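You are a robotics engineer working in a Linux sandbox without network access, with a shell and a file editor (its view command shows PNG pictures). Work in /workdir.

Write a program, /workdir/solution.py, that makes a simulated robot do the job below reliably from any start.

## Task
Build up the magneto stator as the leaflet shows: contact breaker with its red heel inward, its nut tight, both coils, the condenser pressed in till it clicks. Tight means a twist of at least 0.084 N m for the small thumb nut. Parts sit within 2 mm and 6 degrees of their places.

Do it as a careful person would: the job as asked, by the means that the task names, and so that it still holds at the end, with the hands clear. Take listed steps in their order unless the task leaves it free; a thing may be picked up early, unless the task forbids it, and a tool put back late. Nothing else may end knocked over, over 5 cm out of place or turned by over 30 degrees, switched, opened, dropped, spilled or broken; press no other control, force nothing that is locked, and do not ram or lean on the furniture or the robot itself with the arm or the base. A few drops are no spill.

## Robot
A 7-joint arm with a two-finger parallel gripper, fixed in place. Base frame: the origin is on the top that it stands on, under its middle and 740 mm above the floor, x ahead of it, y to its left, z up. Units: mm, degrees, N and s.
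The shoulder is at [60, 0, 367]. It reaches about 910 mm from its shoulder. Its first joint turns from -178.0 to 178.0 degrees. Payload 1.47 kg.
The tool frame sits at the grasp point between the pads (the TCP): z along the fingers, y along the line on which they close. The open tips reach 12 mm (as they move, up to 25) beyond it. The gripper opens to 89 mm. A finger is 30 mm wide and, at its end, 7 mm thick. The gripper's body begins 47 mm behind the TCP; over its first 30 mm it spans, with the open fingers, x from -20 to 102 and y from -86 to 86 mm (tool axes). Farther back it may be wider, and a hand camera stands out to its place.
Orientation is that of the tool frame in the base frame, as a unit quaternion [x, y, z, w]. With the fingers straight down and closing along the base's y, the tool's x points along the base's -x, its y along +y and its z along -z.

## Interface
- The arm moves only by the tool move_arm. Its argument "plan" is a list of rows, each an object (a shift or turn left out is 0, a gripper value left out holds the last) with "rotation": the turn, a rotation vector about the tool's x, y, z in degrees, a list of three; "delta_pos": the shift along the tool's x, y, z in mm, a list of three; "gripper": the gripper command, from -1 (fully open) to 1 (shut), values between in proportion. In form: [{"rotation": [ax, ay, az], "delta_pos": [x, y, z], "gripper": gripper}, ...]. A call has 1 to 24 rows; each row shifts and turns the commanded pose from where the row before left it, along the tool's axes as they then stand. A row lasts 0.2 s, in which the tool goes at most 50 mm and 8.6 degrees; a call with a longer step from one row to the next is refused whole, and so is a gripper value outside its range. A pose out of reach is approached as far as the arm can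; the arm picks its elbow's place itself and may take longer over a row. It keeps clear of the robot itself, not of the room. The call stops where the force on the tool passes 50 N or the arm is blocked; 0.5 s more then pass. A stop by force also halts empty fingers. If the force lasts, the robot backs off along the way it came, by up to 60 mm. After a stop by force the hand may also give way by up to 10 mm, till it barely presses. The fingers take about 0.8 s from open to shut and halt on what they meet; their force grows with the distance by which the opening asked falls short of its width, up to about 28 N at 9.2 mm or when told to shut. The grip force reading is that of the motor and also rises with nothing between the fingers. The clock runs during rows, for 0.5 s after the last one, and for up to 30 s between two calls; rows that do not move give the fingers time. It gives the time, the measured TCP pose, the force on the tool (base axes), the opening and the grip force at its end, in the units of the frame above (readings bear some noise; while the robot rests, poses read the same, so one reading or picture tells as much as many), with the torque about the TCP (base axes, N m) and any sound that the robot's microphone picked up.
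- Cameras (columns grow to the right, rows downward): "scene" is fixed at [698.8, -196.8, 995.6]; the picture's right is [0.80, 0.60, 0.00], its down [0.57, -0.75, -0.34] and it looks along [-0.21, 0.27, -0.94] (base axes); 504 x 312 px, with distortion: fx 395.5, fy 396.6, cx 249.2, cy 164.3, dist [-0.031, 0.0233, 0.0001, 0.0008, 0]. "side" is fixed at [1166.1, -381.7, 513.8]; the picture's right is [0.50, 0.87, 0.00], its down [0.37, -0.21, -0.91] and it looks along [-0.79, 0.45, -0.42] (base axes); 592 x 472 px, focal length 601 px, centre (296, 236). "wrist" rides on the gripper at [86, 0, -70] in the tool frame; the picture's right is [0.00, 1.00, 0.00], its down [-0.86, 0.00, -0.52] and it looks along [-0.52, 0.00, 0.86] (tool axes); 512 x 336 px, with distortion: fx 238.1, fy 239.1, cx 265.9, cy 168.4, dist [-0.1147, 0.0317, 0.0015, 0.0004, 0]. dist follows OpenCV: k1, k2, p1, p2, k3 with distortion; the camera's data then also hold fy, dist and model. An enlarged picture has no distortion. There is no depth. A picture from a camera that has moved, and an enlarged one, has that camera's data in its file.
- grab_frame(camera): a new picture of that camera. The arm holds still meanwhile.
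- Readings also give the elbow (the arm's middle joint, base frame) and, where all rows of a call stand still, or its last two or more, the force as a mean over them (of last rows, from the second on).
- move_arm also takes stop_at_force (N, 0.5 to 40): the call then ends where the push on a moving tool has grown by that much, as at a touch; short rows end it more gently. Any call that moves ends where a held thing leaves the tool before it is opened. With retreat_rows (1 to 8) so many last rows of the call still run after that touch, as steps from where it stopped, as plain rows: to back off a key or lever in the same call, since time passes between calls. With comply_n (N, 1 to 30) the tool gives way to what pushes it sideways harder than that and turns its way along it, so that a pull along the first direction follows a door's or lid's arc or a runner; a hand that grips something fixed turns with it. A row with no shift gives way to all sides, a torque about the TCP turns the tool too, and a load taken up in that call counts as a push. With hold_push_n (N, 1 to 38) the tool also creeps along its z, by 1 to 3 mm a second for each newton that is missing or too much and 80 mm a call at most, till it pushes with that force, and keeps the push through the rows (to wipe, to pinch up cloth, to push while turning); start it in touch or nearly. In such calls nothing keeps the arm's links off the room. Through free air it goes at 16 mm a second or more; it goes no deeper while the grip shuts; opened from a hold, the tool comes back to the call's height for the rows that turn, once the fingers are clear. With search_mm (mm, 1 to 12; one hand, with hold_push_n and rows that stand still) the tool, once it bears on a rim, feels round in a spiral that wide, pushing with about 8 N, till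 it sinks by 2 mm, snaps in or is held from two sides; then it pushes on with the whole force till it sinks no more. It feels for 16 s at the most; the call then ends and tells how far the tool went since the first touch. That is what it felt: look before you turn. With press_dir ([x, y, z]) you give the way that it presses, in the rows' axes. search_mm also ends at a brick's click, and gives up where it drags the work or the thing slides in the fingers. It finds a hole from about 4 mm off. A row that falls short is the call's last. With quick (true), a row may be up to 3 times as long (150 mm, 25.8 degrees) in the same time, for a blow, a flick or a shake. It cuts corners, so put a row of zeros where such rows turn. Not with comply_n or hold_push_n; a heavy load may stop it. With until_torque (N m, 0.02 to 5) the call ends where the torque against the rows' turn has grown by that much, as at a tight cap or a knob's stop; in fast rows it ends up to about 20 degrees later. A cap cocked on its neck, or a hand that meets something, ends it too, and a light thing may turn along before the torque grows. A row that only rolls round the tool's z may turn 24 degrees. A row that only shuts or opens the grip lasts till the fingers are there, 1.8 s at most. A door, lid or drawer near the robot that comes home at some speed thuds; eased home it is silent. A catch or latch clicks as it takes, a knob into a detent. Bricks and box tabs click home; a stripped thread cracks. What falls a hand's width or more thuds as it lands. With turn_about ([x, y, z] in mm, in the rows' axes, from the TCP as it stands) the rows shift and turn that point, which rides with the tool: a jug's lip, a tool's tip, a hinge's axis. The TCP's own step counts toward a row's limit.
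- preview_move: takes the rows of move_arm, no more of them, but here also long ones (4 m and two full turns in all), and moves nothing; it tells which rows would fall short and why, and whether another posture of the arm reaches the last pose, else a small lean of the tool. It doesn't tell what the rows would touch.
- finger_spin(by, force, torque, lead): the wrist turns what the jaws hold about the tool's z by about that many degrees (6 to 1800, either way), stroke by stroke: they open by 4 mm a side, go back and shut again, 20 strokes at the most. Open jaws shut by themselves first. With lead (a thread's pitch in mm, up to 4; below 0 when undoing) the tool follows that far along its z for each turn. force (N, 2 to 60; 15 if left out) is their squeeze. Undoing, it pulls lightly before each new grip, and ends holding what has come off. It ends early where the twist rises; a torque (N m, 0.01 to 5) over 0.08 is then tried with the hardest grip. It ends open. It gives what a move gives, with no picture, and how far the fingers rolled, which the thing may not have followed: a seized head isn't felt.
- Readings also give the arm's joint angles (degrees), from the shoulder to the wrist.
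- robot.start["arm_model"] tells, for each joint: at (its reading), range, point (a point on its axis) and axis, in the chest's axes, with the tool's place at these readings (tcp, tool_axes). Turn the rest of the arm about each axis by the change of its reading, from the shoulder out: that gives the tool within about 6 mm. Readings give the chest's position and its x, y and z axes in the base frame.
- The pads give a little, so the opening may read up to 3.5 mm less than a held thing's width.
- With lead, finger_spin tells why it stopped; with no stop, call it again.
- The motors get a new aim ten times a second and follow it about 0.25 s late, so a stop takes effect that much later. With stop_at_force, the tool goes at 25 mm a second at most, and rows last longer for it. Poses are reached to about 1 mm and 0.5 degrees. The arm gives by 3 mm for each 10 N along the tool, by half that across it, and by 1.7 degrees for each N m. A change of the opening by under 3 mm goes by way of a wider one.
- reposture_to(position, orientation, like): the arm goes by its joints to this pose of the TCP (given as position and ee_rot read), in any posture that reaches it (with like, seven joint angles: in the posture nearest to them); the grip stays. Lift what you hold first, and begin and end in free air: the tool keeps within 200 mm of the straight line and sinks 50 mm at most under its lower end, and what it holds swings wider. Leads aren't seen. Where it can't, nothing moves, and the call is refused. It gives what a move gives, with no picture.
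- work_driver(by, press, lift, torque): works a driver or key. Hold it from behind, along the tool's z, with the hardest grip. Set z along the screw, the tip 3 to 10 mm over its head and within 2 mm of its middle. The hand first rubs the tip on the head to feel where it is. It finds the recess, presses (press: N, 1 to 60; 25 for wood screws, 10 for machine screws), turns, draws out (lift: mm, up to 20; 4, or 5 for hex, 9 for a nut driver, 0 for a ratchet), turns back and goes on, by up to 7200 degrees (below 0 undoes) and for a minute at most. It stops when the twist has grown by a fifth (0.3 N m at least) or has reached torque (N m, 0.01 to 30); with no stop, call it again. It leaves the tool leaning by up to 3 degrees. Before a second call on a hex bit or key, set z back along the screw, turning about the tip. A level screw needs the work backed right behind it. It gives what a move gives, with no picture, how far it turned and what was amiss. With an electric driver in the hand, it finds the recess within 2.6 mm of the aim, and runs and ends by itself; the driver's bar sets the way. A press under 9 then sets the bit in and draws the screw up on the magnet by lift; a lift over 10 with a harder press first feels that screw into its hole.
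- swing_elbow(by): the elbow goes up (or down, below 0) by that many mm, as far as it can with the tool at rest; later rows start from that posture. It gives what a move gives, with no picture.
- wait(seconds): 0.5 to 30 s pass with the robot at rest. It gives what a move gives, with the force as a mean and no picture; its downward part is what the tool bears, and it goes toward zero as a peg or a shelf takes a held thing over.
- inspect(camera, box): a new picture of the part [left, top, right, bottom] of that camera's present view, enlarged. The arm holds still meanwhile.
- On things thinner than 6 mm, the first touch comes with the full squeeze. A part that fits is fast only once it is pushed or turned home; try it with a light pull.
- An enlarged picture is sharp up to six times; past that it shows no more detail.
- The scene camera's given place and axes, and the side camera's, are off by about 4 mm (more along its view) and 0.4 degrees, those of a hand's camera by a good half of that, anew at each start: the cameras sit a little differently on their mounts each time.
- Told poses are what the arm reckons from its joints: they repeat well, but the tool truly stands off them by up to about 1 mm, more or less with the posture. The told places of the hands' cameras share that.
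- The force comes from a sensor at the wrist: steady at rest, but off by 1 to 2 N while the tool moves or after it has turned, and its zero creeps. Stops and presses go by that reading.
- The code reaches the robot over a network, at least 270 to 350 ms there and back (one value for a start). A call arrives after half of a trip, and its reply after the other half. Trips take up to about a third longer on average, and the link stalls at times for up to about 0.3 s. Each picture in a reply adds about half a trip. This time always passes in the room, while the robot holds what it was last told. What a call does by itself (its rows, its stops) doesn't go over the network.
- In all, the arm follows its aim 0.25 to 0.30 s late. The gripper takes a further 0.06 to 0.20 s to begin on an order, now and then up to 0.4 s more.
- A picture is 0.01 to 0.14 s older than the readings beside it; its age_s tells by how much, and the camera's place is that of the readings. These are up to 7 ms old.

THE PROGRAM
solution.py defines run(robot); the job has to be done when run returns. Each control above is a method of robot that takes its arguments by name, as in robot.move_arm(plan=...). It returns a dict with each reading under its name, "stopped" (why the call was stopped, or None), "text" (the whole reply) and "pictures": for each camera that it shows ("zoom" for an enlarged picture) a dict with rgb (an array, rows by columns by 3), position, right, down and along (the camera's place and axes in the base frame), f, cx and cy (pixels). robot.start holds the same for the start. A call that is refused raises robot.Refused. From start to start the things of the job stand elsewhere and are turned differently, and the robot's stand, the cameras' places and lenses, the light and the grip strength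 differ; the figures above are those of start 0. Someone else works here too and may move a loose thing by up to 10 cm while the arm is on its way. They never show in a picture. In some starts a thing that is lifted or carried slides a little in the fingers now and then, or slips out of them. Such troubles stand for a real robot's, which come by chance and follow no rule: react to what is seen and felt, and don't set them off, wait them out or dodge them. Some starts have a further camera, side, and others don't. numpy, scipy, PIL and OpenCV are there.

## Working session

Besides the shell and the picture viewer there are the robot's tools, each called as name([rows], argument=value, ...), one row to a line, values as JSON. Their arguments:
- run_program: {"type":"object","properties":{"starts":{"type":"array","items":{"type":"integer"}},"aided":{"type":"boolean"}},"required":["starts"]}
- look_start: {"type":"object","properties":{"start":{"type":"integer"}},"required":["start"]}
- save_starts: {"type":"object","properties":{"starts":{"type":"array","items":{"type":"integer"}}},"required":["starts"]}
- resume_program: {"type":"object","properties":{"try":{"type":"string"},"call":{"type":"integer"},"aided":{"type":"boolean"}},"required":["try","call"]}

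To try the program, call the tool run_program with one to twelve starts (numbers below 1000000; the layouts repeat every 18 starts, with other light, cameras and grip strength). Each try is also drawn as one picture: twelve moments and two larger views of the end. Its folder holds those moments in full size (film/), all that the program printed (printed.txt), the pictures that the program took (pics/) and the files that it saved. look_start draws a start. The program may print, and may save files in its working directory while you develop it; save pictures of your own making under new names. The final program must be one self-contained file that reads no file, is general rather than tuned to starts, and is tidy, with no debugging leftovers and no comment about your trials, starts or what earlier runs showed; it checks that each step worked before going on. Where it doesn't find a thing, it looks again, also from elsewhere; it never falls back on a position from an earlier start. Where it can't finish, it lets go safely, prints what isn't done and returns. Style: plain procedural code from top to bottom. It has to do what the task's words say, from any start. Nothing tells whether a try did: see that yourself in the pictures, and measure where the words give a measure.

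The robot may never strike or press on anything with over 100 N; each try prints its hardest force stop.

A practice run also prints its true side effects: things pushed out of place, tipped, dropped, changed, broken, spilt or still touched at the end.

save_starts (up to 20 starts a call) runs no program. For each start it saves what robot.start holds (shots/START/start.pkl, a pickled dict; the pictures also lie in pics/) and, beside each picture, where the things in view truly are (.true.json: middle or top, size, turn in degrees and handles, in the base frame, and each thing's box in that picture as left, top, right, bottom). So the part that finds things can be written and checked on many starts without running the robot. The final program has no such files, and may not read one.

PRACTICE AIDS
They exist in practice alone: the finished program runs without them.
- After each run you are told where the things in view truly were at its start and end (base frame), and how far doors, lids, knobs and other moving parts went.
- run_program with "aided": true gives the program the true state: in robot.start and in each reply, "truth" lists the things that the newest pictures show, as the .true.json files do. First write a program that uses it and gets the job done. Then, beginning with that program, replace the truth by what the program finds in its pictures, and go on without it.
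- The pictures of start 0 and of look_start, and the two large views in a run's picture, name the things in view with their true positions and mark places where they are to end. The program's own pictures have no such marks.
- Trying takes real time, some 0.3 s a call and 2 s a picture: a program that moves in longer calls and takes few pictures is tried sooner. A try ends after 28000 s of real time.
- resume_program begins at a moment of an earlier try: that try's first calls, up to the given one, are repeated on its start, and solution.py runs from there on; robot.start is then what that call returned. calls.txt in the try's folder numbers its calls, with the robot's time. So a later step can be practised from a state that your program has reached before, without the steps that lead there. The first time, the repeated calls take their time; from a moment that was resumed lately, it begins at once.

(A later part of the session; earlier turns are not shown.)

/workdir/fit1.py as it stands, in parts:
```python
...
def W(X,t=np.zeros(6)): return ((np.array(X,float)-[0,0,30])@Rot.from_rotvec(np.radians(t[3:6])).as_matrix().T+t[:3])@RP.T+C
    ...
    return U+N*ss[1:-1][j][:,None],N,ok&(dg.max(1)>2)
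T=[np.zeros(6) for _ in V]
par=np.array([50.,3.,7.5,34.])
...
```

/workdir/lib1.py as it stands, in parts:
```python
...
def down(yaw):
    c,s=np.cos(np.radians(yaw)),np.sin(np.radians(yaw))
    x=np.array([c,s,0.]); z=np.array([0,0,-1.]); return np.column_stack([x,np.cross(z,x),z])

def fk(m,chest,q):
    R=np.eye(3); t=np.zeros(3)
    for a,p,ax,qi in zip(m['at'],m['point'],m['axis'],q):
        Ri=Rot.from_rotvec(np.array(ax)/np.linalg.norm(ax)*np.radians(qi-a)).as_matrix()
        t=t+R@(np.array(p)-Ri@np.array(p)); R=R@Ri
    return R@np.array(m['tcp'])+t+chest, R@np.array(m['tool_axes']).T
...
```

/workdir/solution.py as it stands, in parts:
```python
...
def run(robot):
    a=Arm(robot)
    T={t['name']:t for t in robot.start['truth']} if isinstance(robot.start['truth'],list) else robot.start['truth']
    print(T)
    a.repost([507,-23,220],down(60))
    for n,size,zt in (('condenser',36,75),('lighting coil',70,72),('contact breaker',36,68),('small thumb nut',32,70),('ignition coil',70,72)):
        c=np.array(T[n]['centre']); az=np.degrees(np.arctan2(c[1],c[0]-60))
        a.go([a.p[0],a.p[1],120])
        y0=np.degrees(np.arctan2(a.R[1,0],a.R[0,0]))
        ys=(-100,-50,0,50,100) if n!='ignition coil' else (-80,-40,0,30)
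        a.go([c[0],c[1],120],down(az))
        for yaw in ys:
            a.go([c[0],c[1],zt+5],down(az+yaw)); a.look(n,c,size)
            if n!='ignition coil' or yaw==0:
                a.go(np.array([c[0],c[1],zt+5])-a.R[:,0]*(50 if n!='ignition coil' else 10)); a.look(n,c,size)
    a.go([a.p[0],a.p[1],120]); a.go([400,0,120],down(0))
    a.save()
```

View /workdir/my/a.png

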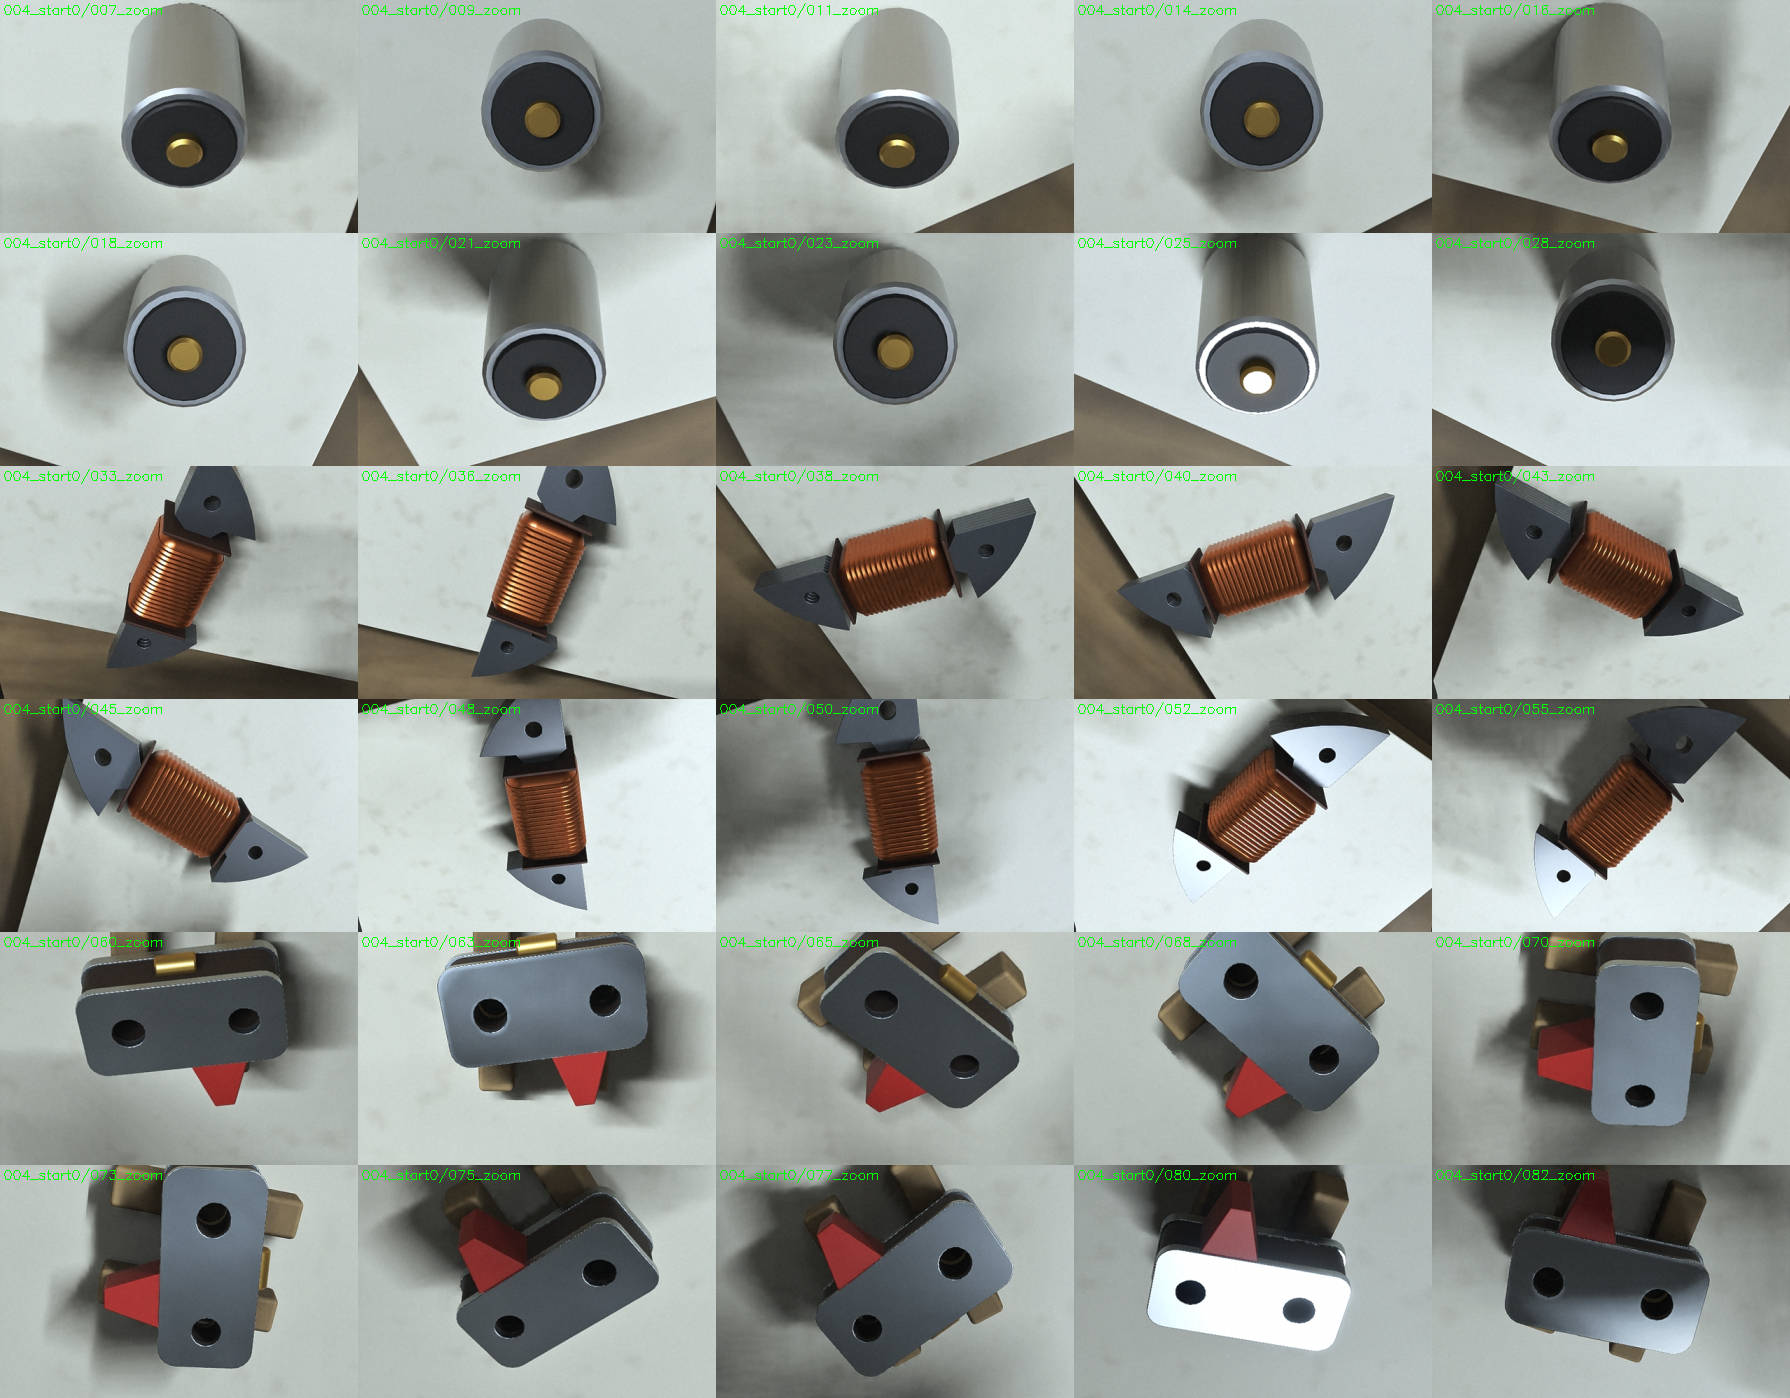

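View /workdir/my/b.png

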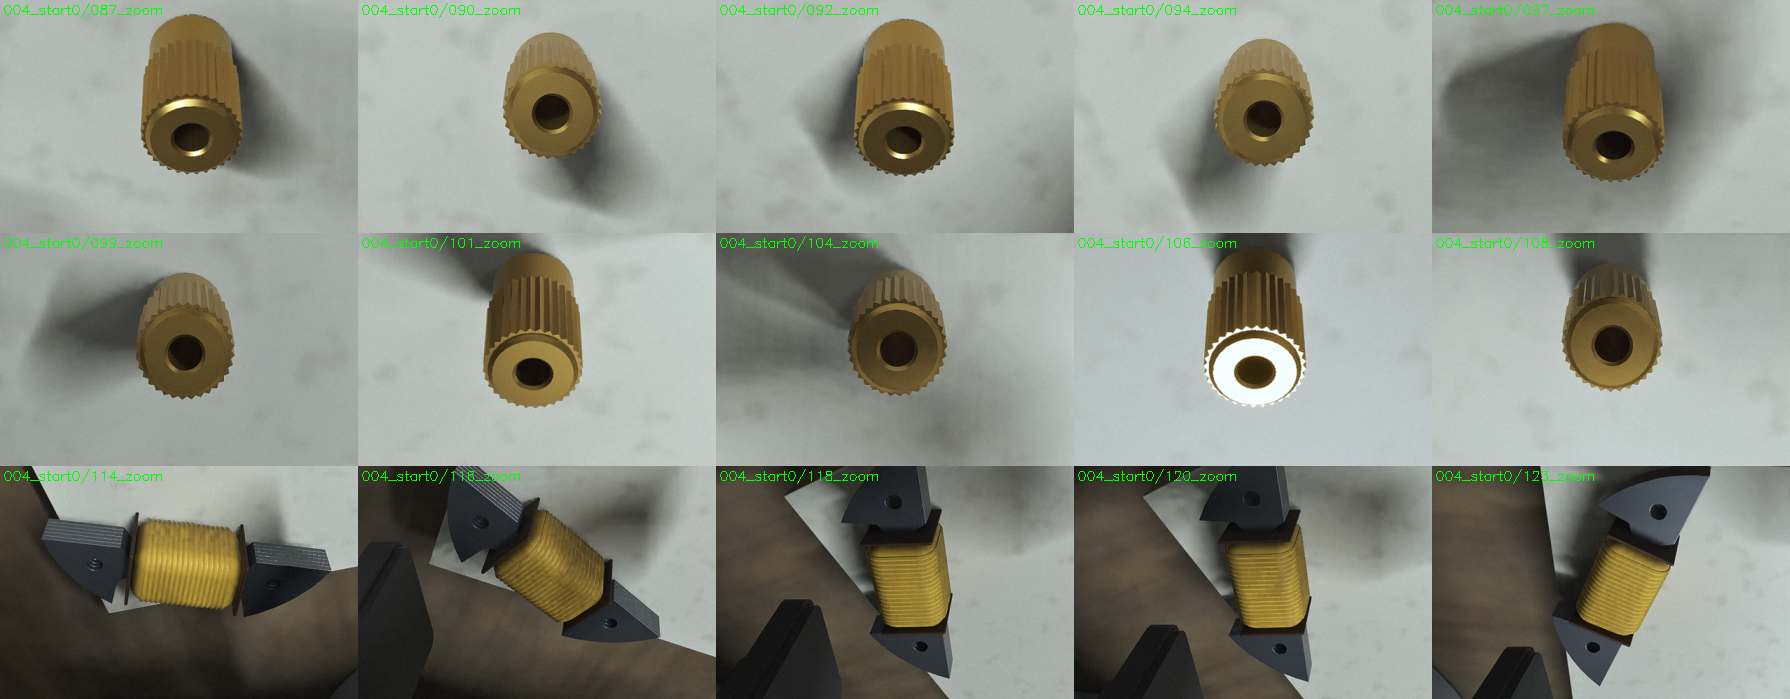

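View /workdir/my/c.png

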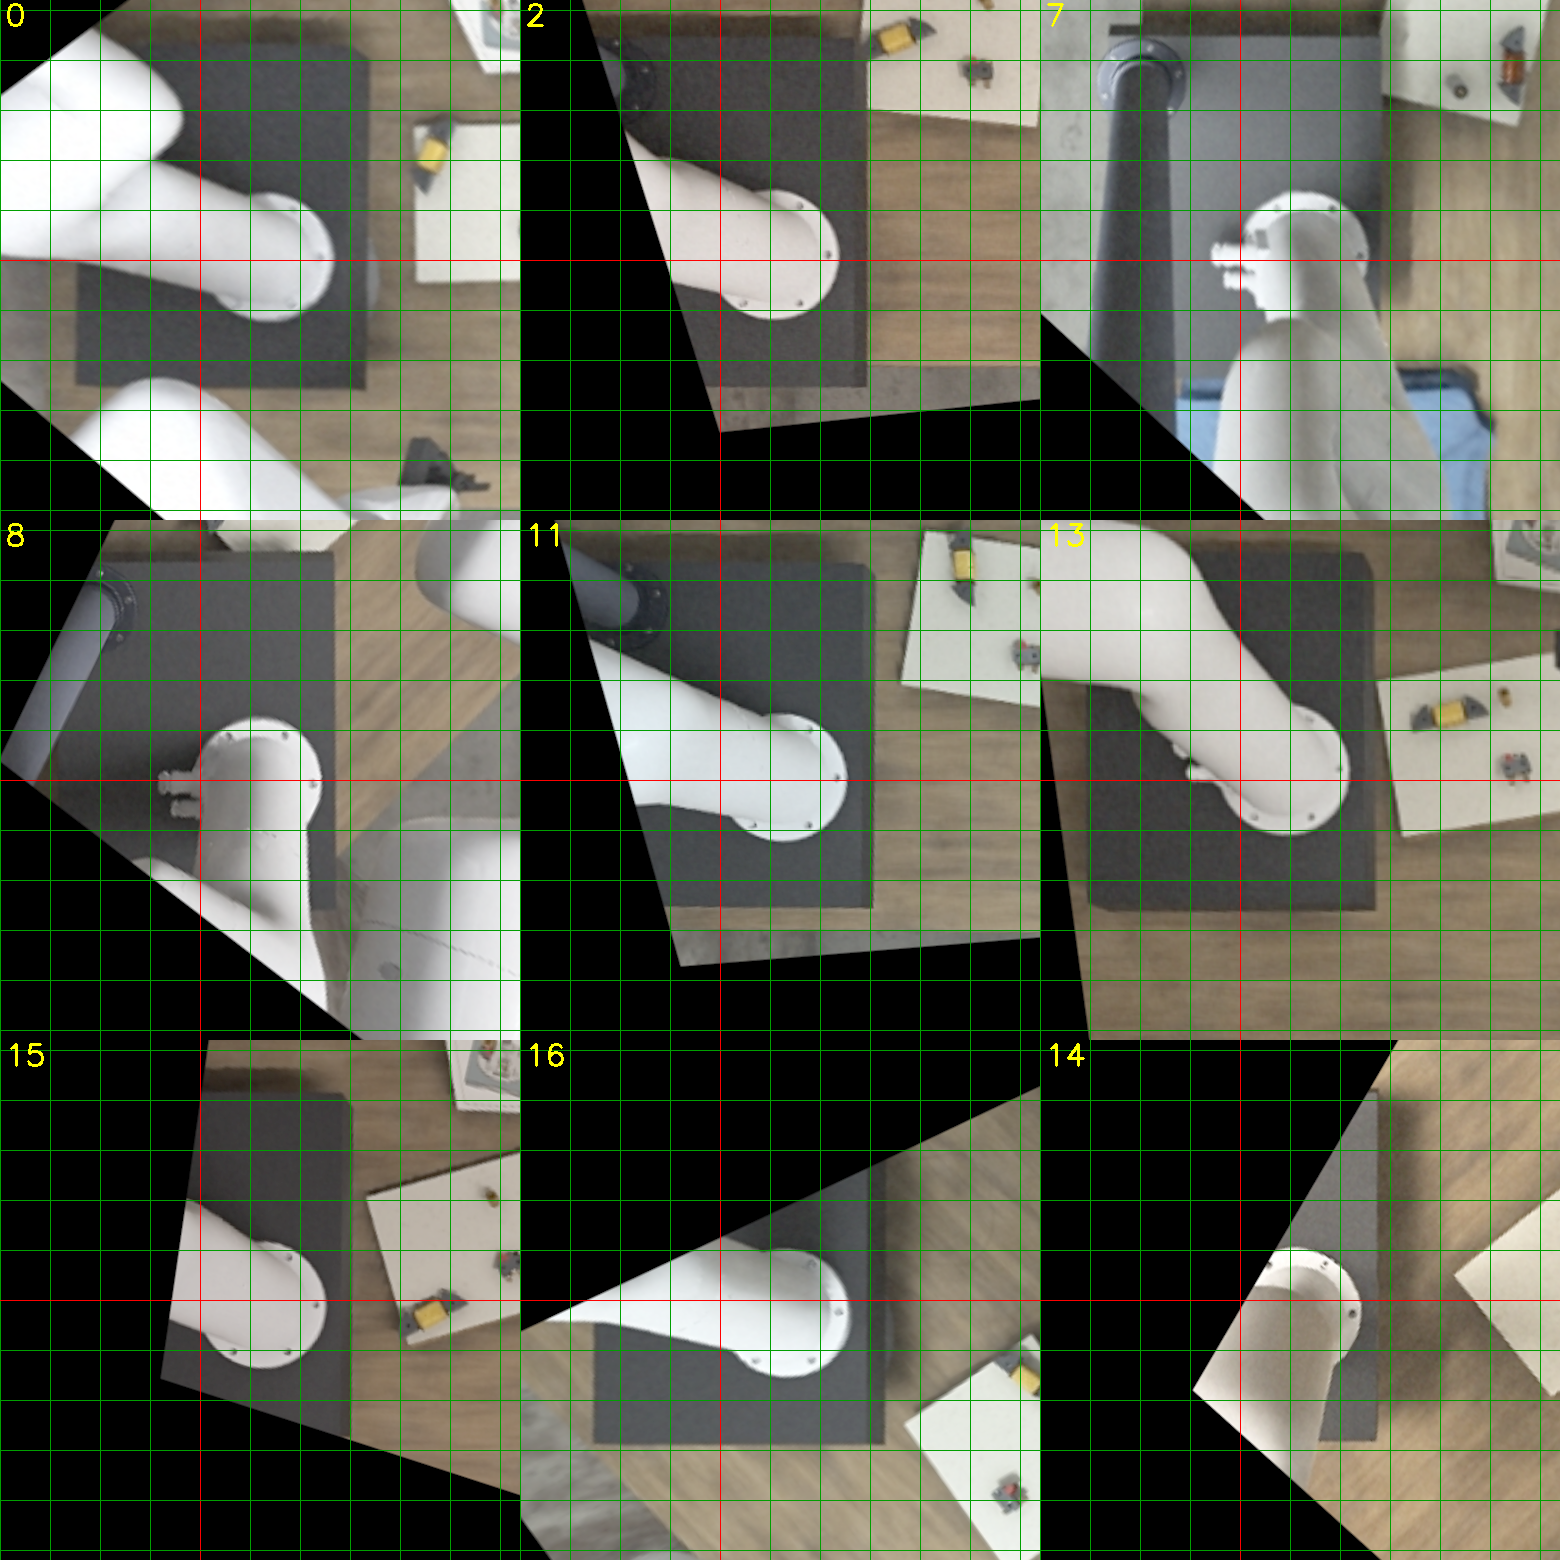

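```bash
cd /workdir; cat > fit3.py <<'EOF'
import pickle,numpy as np,cv2
from scipy.spatial.transform import Rotation as Rot
from scipy.optimize import least_squares,minimize
from scipy.ndimage import map_coordinates,gaussian_filter
np.set_printoptions(precision=2,suppress=True,linewidth=150)
L=pickle.load(open('runs/004_start0/log.pkl','rb'))
h=pickle.load(open('my/fit1.pkl','rb'))[0]
def cam(p,h):
    R=np.column_stack([p['right'],p['down'],p['along']]); R=Rot.from_matrix(R).as_matrix()
    return p['position']+R@h[:3], R@Rot.from_rotvec(np.radians(h[3:6])).as_matrix()
def proj(p,X):
    c,R=cam(p,h); t=(X-c)@R
    return t[...,:2]/t[...,2:]*p['f']+[p['cx'],p['cy']]
def rect(p,c,yaw,z,ex,ey,k):
    X,Y=np.meshgrid(np.arange(-ex,ex,1/k),-np.arange(-ey,ey,1/k)); R=Rot.from_rotvec([0,0,np.radians(yaw)]).as_matrix()
    U=proj(p,np.stack([X,Y,z+0*X],-1)@R.T+[c[0],c[1],0]).astype(np.float32)
    im=cv2.remap(p['rgb'][...,::-1].copy(),U[...,0],U[...,1],cv2.INTER_CUBIC); im=(255*(im/255.)**.7).astype(np.uint8)
    return im
def grid(im,ex,ey,k,step=5):
    im=im.copy()
    for x in range(-100,101,step):
        for y in range(-100,101,step):
            cv2.drawMarker(im,(int((x+ex)*k),int((ey-y)*k)),(0,0,255) if x==0 or y==0 else (0,255,0),0,5,1)
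    return im
if __name__=='__main__':
    V=[l['pic'] for l in L if l['tag']=='lighting coil']; V2=[l['pic'] for l in L if l['tag']=='ignition coil']
    o=[grid(rect(V[i],(748,148),160+90,35,48,20,9),48,20,9) for i in (3,4,5,8,9)]+[grid(rect(V2[i],(183,130),158+90,35,48,20,9),48,20,9) for i in (0,2,4)]
    cv2.imwrite('my/a.png',np.vstack([np.hstack(o[i:i+2]) for i in (0,2,4,6)]))
    V=[l['pic'] for l in L if l['tag']=='contact breaker']
    o=[grid(rect(V[i],(296,50),9,37,20,17,14),20,17,14) for i in (0,1,3,5,7,8)]
    cv2.imwrite('my/b.png',np.vstack([np.hstack(o[i:i+3]) for i in (0,3)]))
EOF
python3 fit3.py
```

```text
(no output)
```

View /workdir/my/a.png

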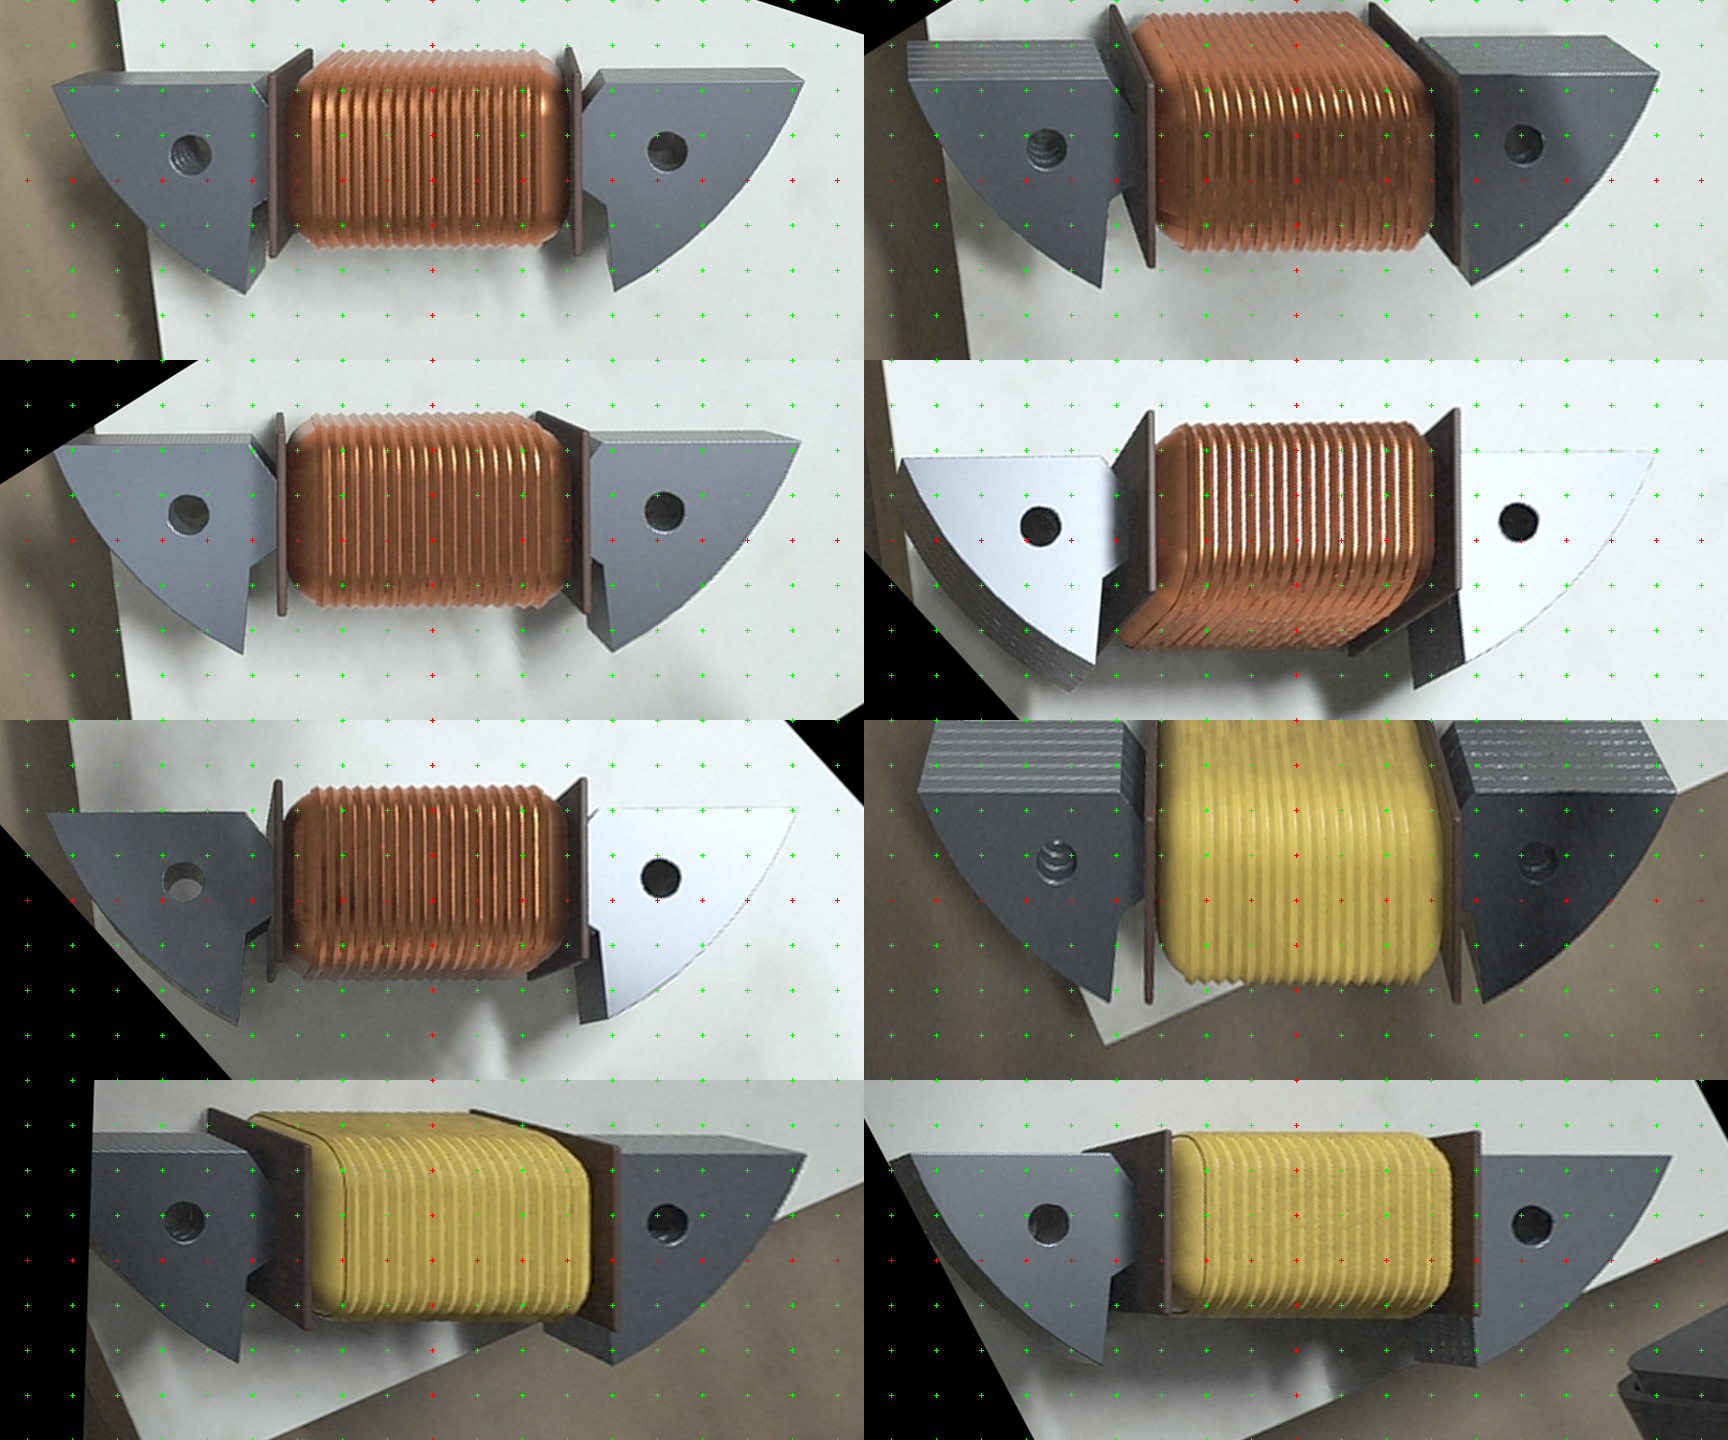

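View /workdir/my/b.png

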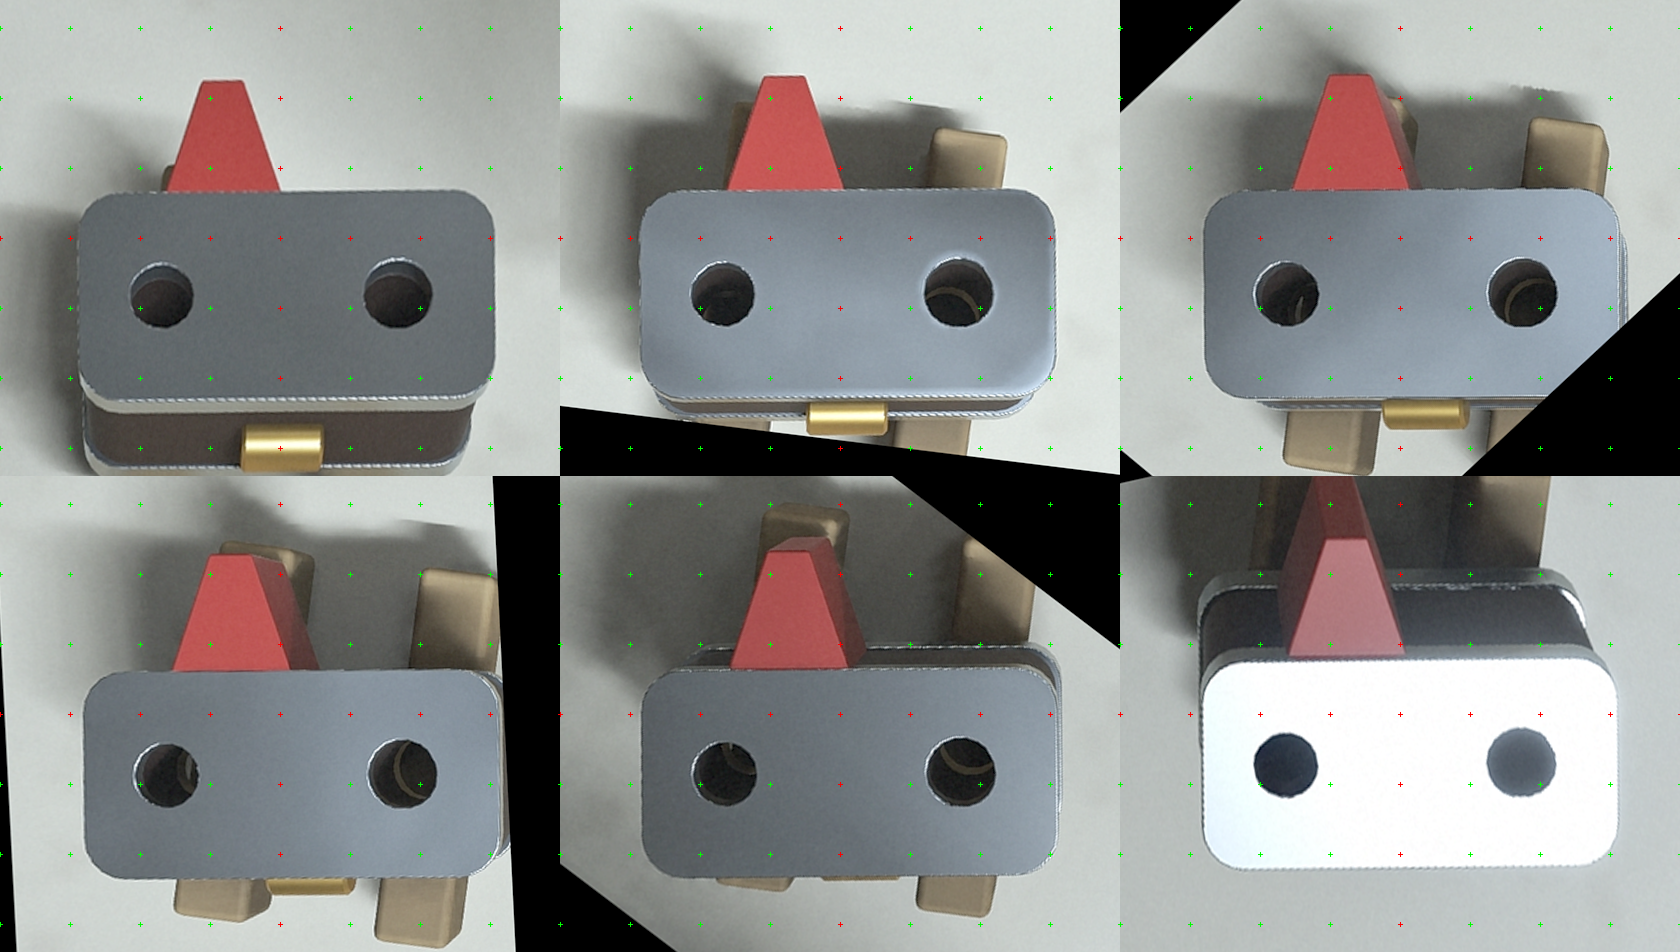

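```bash
cd /workdir; cat > fit4.py <<'EOF'
from fit3 import *
def ring(c,r,z,a): return np.stack([c[0]+r*np.cos(a),c[1]+r*np.sin(a),z+0*a+0*r],-1)
def grad(p):
    g=gaussian_filter(np.sqrt(p['rgb'].astype(float)+5),(.7,.7,0)); return np.sqrt((np.gradient(g,axis=0)**2+np.gradient(g,axis=1)**2).sum(2))
def samp(G,U): return map_coordinates(G,[U[...,1],U[...,0]],order=1,mode='nearest')
A=np.arange(72)*np.pi/36
out=[]
for name,c0,circs,rmax,zr in (('condenser',(646,71),[(7.5,46),(2.5,48)],12,(17,51)),('small thumb nut',(295,123),[(2,40.5),(5.3,41)],12,(17,51))):
    V=[l['pic'] for l in L if l['tag']==name]; G=[grad(p) for p in V]
    C=[]
    for p,g in zip(V,G):
        best=max(((sum(samp(g,proj(p,ring((c0[0]+dx,c0[1]+dy),r,z,A))).clip(0,.6).mean() for r,z in circs[:1]),dx,dy) for dx in np.arange(-2.5,2.5,.1) for dy in np.arange(-2.5,2.5,.1)))
        C.append((c0[0]+best[1],c0[1]+best[2])); print(name,np.round(best,2))
    R,Z=np.meshgrid(np.arange(0,rmax,.04),np.arange(zr[1],zr[0],-.04))
    for side in (0,np.pi):
        acc=0
        for p,g,c in zip(V,G,C):
            d=cam(p,h)[0][:2]-c; a0=np.arctan2(d[1],d[0])+side
            for a in a0+np.radians(np.arange(-80,81,10)): acc=acc+samp(g,proj(p,ring(c,R,Z,a+0*R))).clip(0,.5)
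        im=cv2.cvtColor((acc/acc.max()*255).astype(np.uint8),cv2.COLOR_GRAY2BGR)
        for r in range(rmax):
            for z in range(zr[0],zr[1]): cv2.circle(im,(r*25,(zr[1]-z)*25),1,(0,0,255) if r%5==0 or z%5==0 else (0,200,0),-1)
        for z in range(20,51,5): cv2.putText(im,str(z),(265,(zr[1]-z)*25),0,.5,(0,255,255))
        out.append(im)
cv2.imwrite('my/a.png',np.hstack(out))
EOF
python3 fit4.py
cat > fit5.py <<'EOF'
src=open('fit1.py').read()
exec(src[:src.index('T=[np.zeros(6)')])
h,C,RP,T=pickle.load(open('my/fit1.pkl','rb'))
def ring(c,r,z,a): return np.stack([c[0]+r*np.cos(a),c[1]+r*np.sin(a),z+0*a+0*r],-1)
def grad(p):
    g=gaussian_filter(np.sqrt(p['rgb'].astype(float)+5),(.5,.5,0)); return np.sqrt((np.gradient(g,axis=0)**2+np.gradient(g,axis=1)**2).sum(2))
def samp(G,U): return map_coordinates(G,[U[...,1],U[...,0]],order=1,mode='constant')
G=[grad(l['pic']) for l in V]; out=[]
R,Z=np.meshgrid(np.arange(45,53,.025),np.arange(33,21,-.025))
for side in (0,np.pi/2,np.pi):
    acc=0
    for l,g,t in zip(V,G,T):
        d=RP.T@(cam(l['pic'],h)[0]-C); a0=np.arctan2(d[1],d[0])+side
        for a in a0+np.radians(np.arange(-60,61,5)): acc=acc+samp(g,proj(l['pic'],h,W(ring((0,0),R,Z,a+0*R),t))).clip(0,1.5)
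    im=cv2.cvtColor((acc/acc.max()*255).astype(np.uint8),cv2.COLOR_GRAY2BGR)
    for r in range(45,53):
        for z in range(21,33): cv2.circle(im,((r-45)*40,(33-z)*40),1,(0,0,255) if r%5==0 or z%5==0 else (0,200,0),-1)
    out.append(im)
cv2.imwrite('my/b.png',np.hstack(out))
# base rectangle height
for z in np.arange(10,22,.5):
    t_=0
    for l,g,t in zip(V,G,T):
        best=[]
        s_=np.linspace(-1,1,60)
        P=np.r_[np.c_[65*s_,56+0*s_],np.c_[65*s_,-56+0*s_],np.c_[65+0*s_,56*s_],np.c_[-65+0*s_,56*s_]]
        t_+=samp(g,proj(l['pic'],h,W(np.c_[P,z+0*P[:,0]],t))).mean()
    print(z,round(t_,2),end='; ')
EOF
python3 fit5.py
```

```text
condenser [ 0.6  0.7 -1.1]
condenser [ 0.6  0.6 -0.2]
condenser [ 0.6  1.7 -0.8]
condenser [ 0.6  1.  -0.2]
condenser [0.6 2.  0.4]
condenser [0.6 1.2 0.2]
condenser [0.6 1.9 1.7]
condenser [0.6 1.3 0.8]
condenser [0.6 0.6 1.8]
condenser [0.59 0.9  0.9 ]
small thumb nut [ 0.43 -0.6  -0.3 ]
small thumb nut [ 0.44  0.3  -1.1 ]
small thumb nut [ 0.47 -0.4   0.4 ]
small thumb nut [ 0.43  0.9  -1.  ]
small thumb nut [ 0.41  0.8  -0.3 ]
small thumb nut [ 0.48  1.1  -0.2 ]
small thumb nut [0.46 0.4  0.2 ]
small thumb nut [ 0.38  0.3  -0.3 ]
small thumb nut [0.43 0.4  0.7 ]
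small thumb nut [0.4 1.2 0. ]
73.70243932148072
10.0 3.21; 10.5 3.73; 11.0 4.92; 11.5 6.67; 12.0 8.29; 12.5 9.06; 13.0 9.18; 13.5 8.84; 14.0 8.17; 14.5 6.77; 15.0 4.89; 15.5 3.63; 16.0 2.92; 16.5 2.52; 17.0 2.33; 17.5 2.25; 18.0 2.23; 18.5 2.23; 19.0 2.15; 19.5 1.95; 20.0 1.75; 20.5 1.66; 21.0 1.66; 21.5 1.62; 
```

View /workdir/my/a.png

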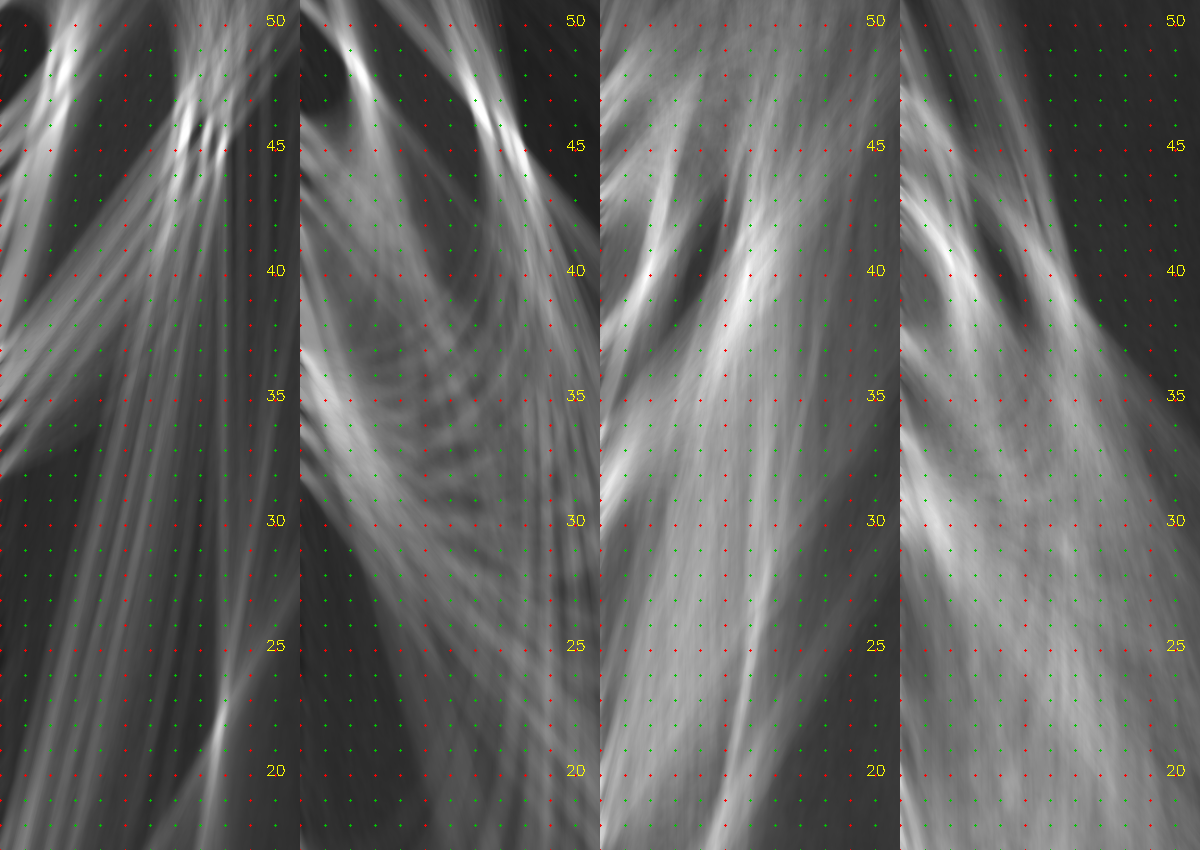

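View /workdir/my/b.png

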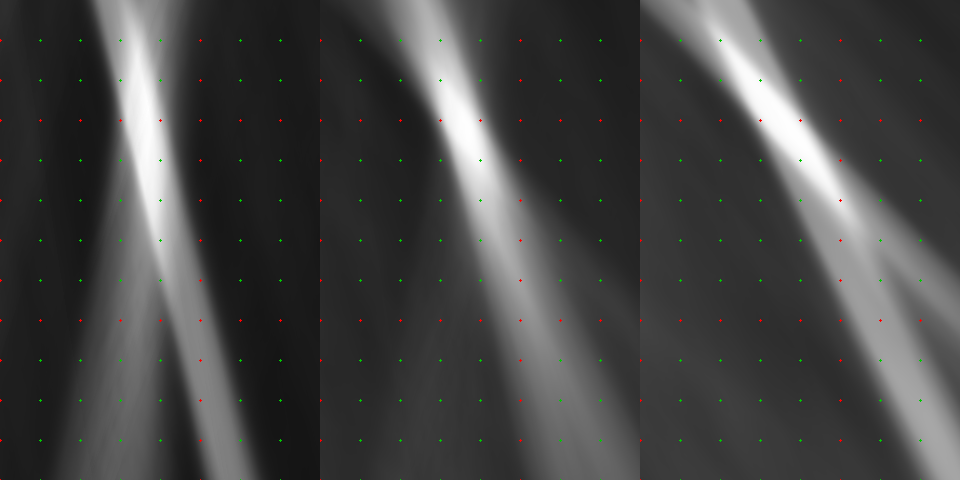

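```bash
cd /workdir; cat > kin0.py <<'EOF'
from lib1 import *
import json,glob
for i in (0,5,8):
    m=pickle.load(open(f'shots/{i}/start.pkl','rb'))['arm_model']
    R=np.eye(3); t=np.zeros(3); print(i)
    for a,p,ax in zip(m['at'],m['point'],m['axis']):
        print('  ',R@p+t,np.round(R@ax,4).tolist())
        Ri=Rot.from_rotvec(np.array(ax)/np.linalg.norm(ax)*np.radians(0-a)).as_matrix()
        t=t+R@(np.array(p)-Ri@np.array(p)); R=R@Ri
    print(fk(m,0,np.zeros(7)))
m=pickle.load(open(f'shots/0/start.pkl','rb'))['arm_model']; chest=np.array([0,0,367.]); lim=np.array(m['range'])
rng=np.random.default_rng(0)
for P in ([211,10,50],[183,130,50],[211,10,100],[211,10,170]):
  print(P)
  az=np.degrees(np.arctan2(P[1],P[0]-60))
  for q7 in range(-180,180,30):
    S=[]
    for k in range(14):
        def f(v):
            pp,RR=fk(m,chest,np.r_[v,q7]); return np.r_[pp-P,300*Rot.from_matrix(down(az).T@RR).as_rotvec()]
        s=least_squares(f,[az+rng.uniform(-90,90),rng.uniform(-30,30),rng.uniform(-90,90),165,rng.uniform(-180,180),rng.uniform(-20,20)],method='lm')
        q=(s.x+180)%360-180; q[3]%=360
        if s.cost<.01 and q[3]<181 and abs(q[2])<100 and not any(np.abs(q-o).max()<1 for o in S): S.append(q)
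    for q in S: print('   ',q7,np.round(q))
EOF
time python3 kin0.py
```

```text
0
   [60.  0.  0.] [0.0, 0.0, 1.0]
   [60.  0.  0.] [0.0001, 1.0, 0.0]
   [ 60.05   0.04 293.08] [0.0001, -0.0, 1.0]
   [112.49   0.02 293.09] [0.0, 1.0, -0.0]
   [ 35.01   0.06 635.66] [0.0001, 0.0, 1.0]
   [ 35.01   0.06 635.66] [0.0, 1.0, -0.0]
   [-41.04   0.02 732.62] [-0.0, -0.0001, 1.0]
(array([-41.06,   0.  , 882.42]), array([[-1., -0., -0.],
       [ 0., -1., -0.],
       [-0., -0.,  1.]]))
5
   [60.  0.  0.] [0.0, 0.0, 1.0]
   [60.  0.  0.] [0.0001, 1.0, 0.0]
   [ 59.95   0.01 293.08] [-0.0, -0.0, 1.0]
   [112.43  -0.02 293.03] [0.0, 1.0, -0.0]
   [ 35.01  -0.01 635.55] [0.0, -0.0, 1.0]
   [ 35.01  -0.01 635.55] [-0.0, 1.0, 0.0]
   [-41.06  -0.03 732.48] [0.0001, 0.0, 1.0]
(array([-41.09,   0.07, 882.28]), array([[-1.,  0.,  0.],
       [-0., -1.,  0.],
       [ 0.,  0.,  1.]]))
8
   [60.  0.  0.] [0.0, 0.0, 1.0]
   [60.  0.  0.] [-0.0001, 1.0, 0.0]
   [ 59.99  -0.01 293.04] [-0.0, 0.0, 1.0]
   [112.49   0.05 293.09] [-0.0001, 1.0001, -0.0]
   [ 35.01  -0.02 635.64] [-0.0, 0.0001, 1.0]
   [ 35.01  -0.02 635.64] [-0.0, 1.0, -0.0]
   [-40.95   0.06 732.66] [0.0, 0.0, 1.0]
(array([-40.89,   0.04, 882.46]), array([[-1., -0.,  0.],
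       [ 0., -1.,  0.],
       [ 0.,  0.,  1.]]))
[211, 10, 50]
    -180 [  4.  16.  -0. 161. 180.  -3.]
    -150 [ 10.  15.   3. 162. 160.  -3.]
    -120 [ 22.  14.   1. 166. 139.  -0.]
    -120 [-102.  140.   51.  166.   41. -130.]
    -90 [ 59.  13. -27. 171. 119.   7.]
    -60 [-54.  44.  68. 178.  70. -43.]
    -60 [121.  43. -68. 178. 110.  43.]
    60 [ 61.  44. -68. 178. -70. -43.]
    90 [ -52.   13.   27.  171. -119.    7.]
    90 [  86.  105.  -63.  171.  -61. -101.]
    120 [ -14.   14.   -1.  166. -139.   -0.]
    120 [ 109.  140.  -51.  166.  -41. -130.]
    150 [  -3.   15.   -3.  162. -160.   -3.]
[183, 130, 50]
    -180 [ 47.  18.  -0. 156. 180.  -6.]
    -150 [ 48.  18.   7. 157. 158.  -6.]
    -120 [ 52.  16.  11. 161. 136.  -4.]
    -90 [ 74.  13.  -4. 167. 113.   1.]
    -60 [159.  50. -69. 174. 106.  48.]
    -60 [ -1.  29.  63. 174.  74. -27.]
    -30 [-163.  110.  -44.  180.  136.  110.]
    -30 [ 16.  14.  44. 180.  44. -14.]
    30 [ 77.  14. -44. 180. -44. -14.]
    60 [ 94.  29. -63. 174. -74. -27.]
    60 [ -66.   50.   69.  174. -106.   48.]
    90 [  20.   13.    4.  167. -113.    1.]
    120 [  41.   16.  -11.  161. -136.   -4.]
    150 [ 171.  160.  -44.  157.  -22. -140.]
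    150 [  45.   18.   -7.  157. -158.   -6.]
[211, 10, 100]
    -180 [  4.   2.  -0. 163. 180. -15.]
    -150 [-63.   6.  76. 164. 159. -16.]
    -120 [105. -13. -84. 168. 136. -18.]
    -120 [-75.  13.  96. 168. 136. -18.]
    -90 [105. -30. -80. 174. 110. -31.]
    -90 [-75.  30. 100. 174. 110. -31.]
    90 [  82.   30. -100.  174. -110.  -31.]
    90 [ -98.  -30.   80.  174. -110.  -31.]
    90 [  87.  121.  -74.  174.  -70. -119.]
    120 [ -98.  -13.   84.  168. -136.  -18.]
    120 [  82.   13.  -96.  168. -136.  -18.]
    150 [  71.    6.  -76.  164. -159.  -16.]
[211, 10, 170]
    -180 [  4. -14.  -0. 162. 180. -33.]
    -150 [ 51. -20. -37. 163. 159. -35.]
    -120 [ 79. -35. -54. 167. 138. -44.]
    -120 [ 169. -171.  -33.  167.   42. -173.]
    -90 [101. -70. -68. 173. 115. -73.]
    -90 [ 154. -172.  -55.  173.   65. -173.]
    -60 [ -61. -177.   84.  180.   89.  177.]
    -60 [ -53.  176.   95.  180.   91. -176.]
    -60 [118. 178. -97. 180.  89. 178.]
    -60 [ 128. -177.  -85.  180.   91. -177.]
    60 [-113.  177.   95.  180.  -89.  177.]
    60 [  68. -177.  -85.  180.  -89.  177.]
    60 [-119. -176.   86.  180.  -91. -176.]
    60 [  61.  176.  -95.  180.  -91. -176.]
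    90 [ -93.  -70.   67.  173. -115.  -73.]
    90 [-147. -172.   55.  173.  -65. -173.]
    120 [ -72.  -35.   54.  167. -138.  -44.]
    150 [ -44.  -20.   37.  163. -159.  -35.]
real	0m14.437s
user	0m14.584s
sys	0m0.044s
```

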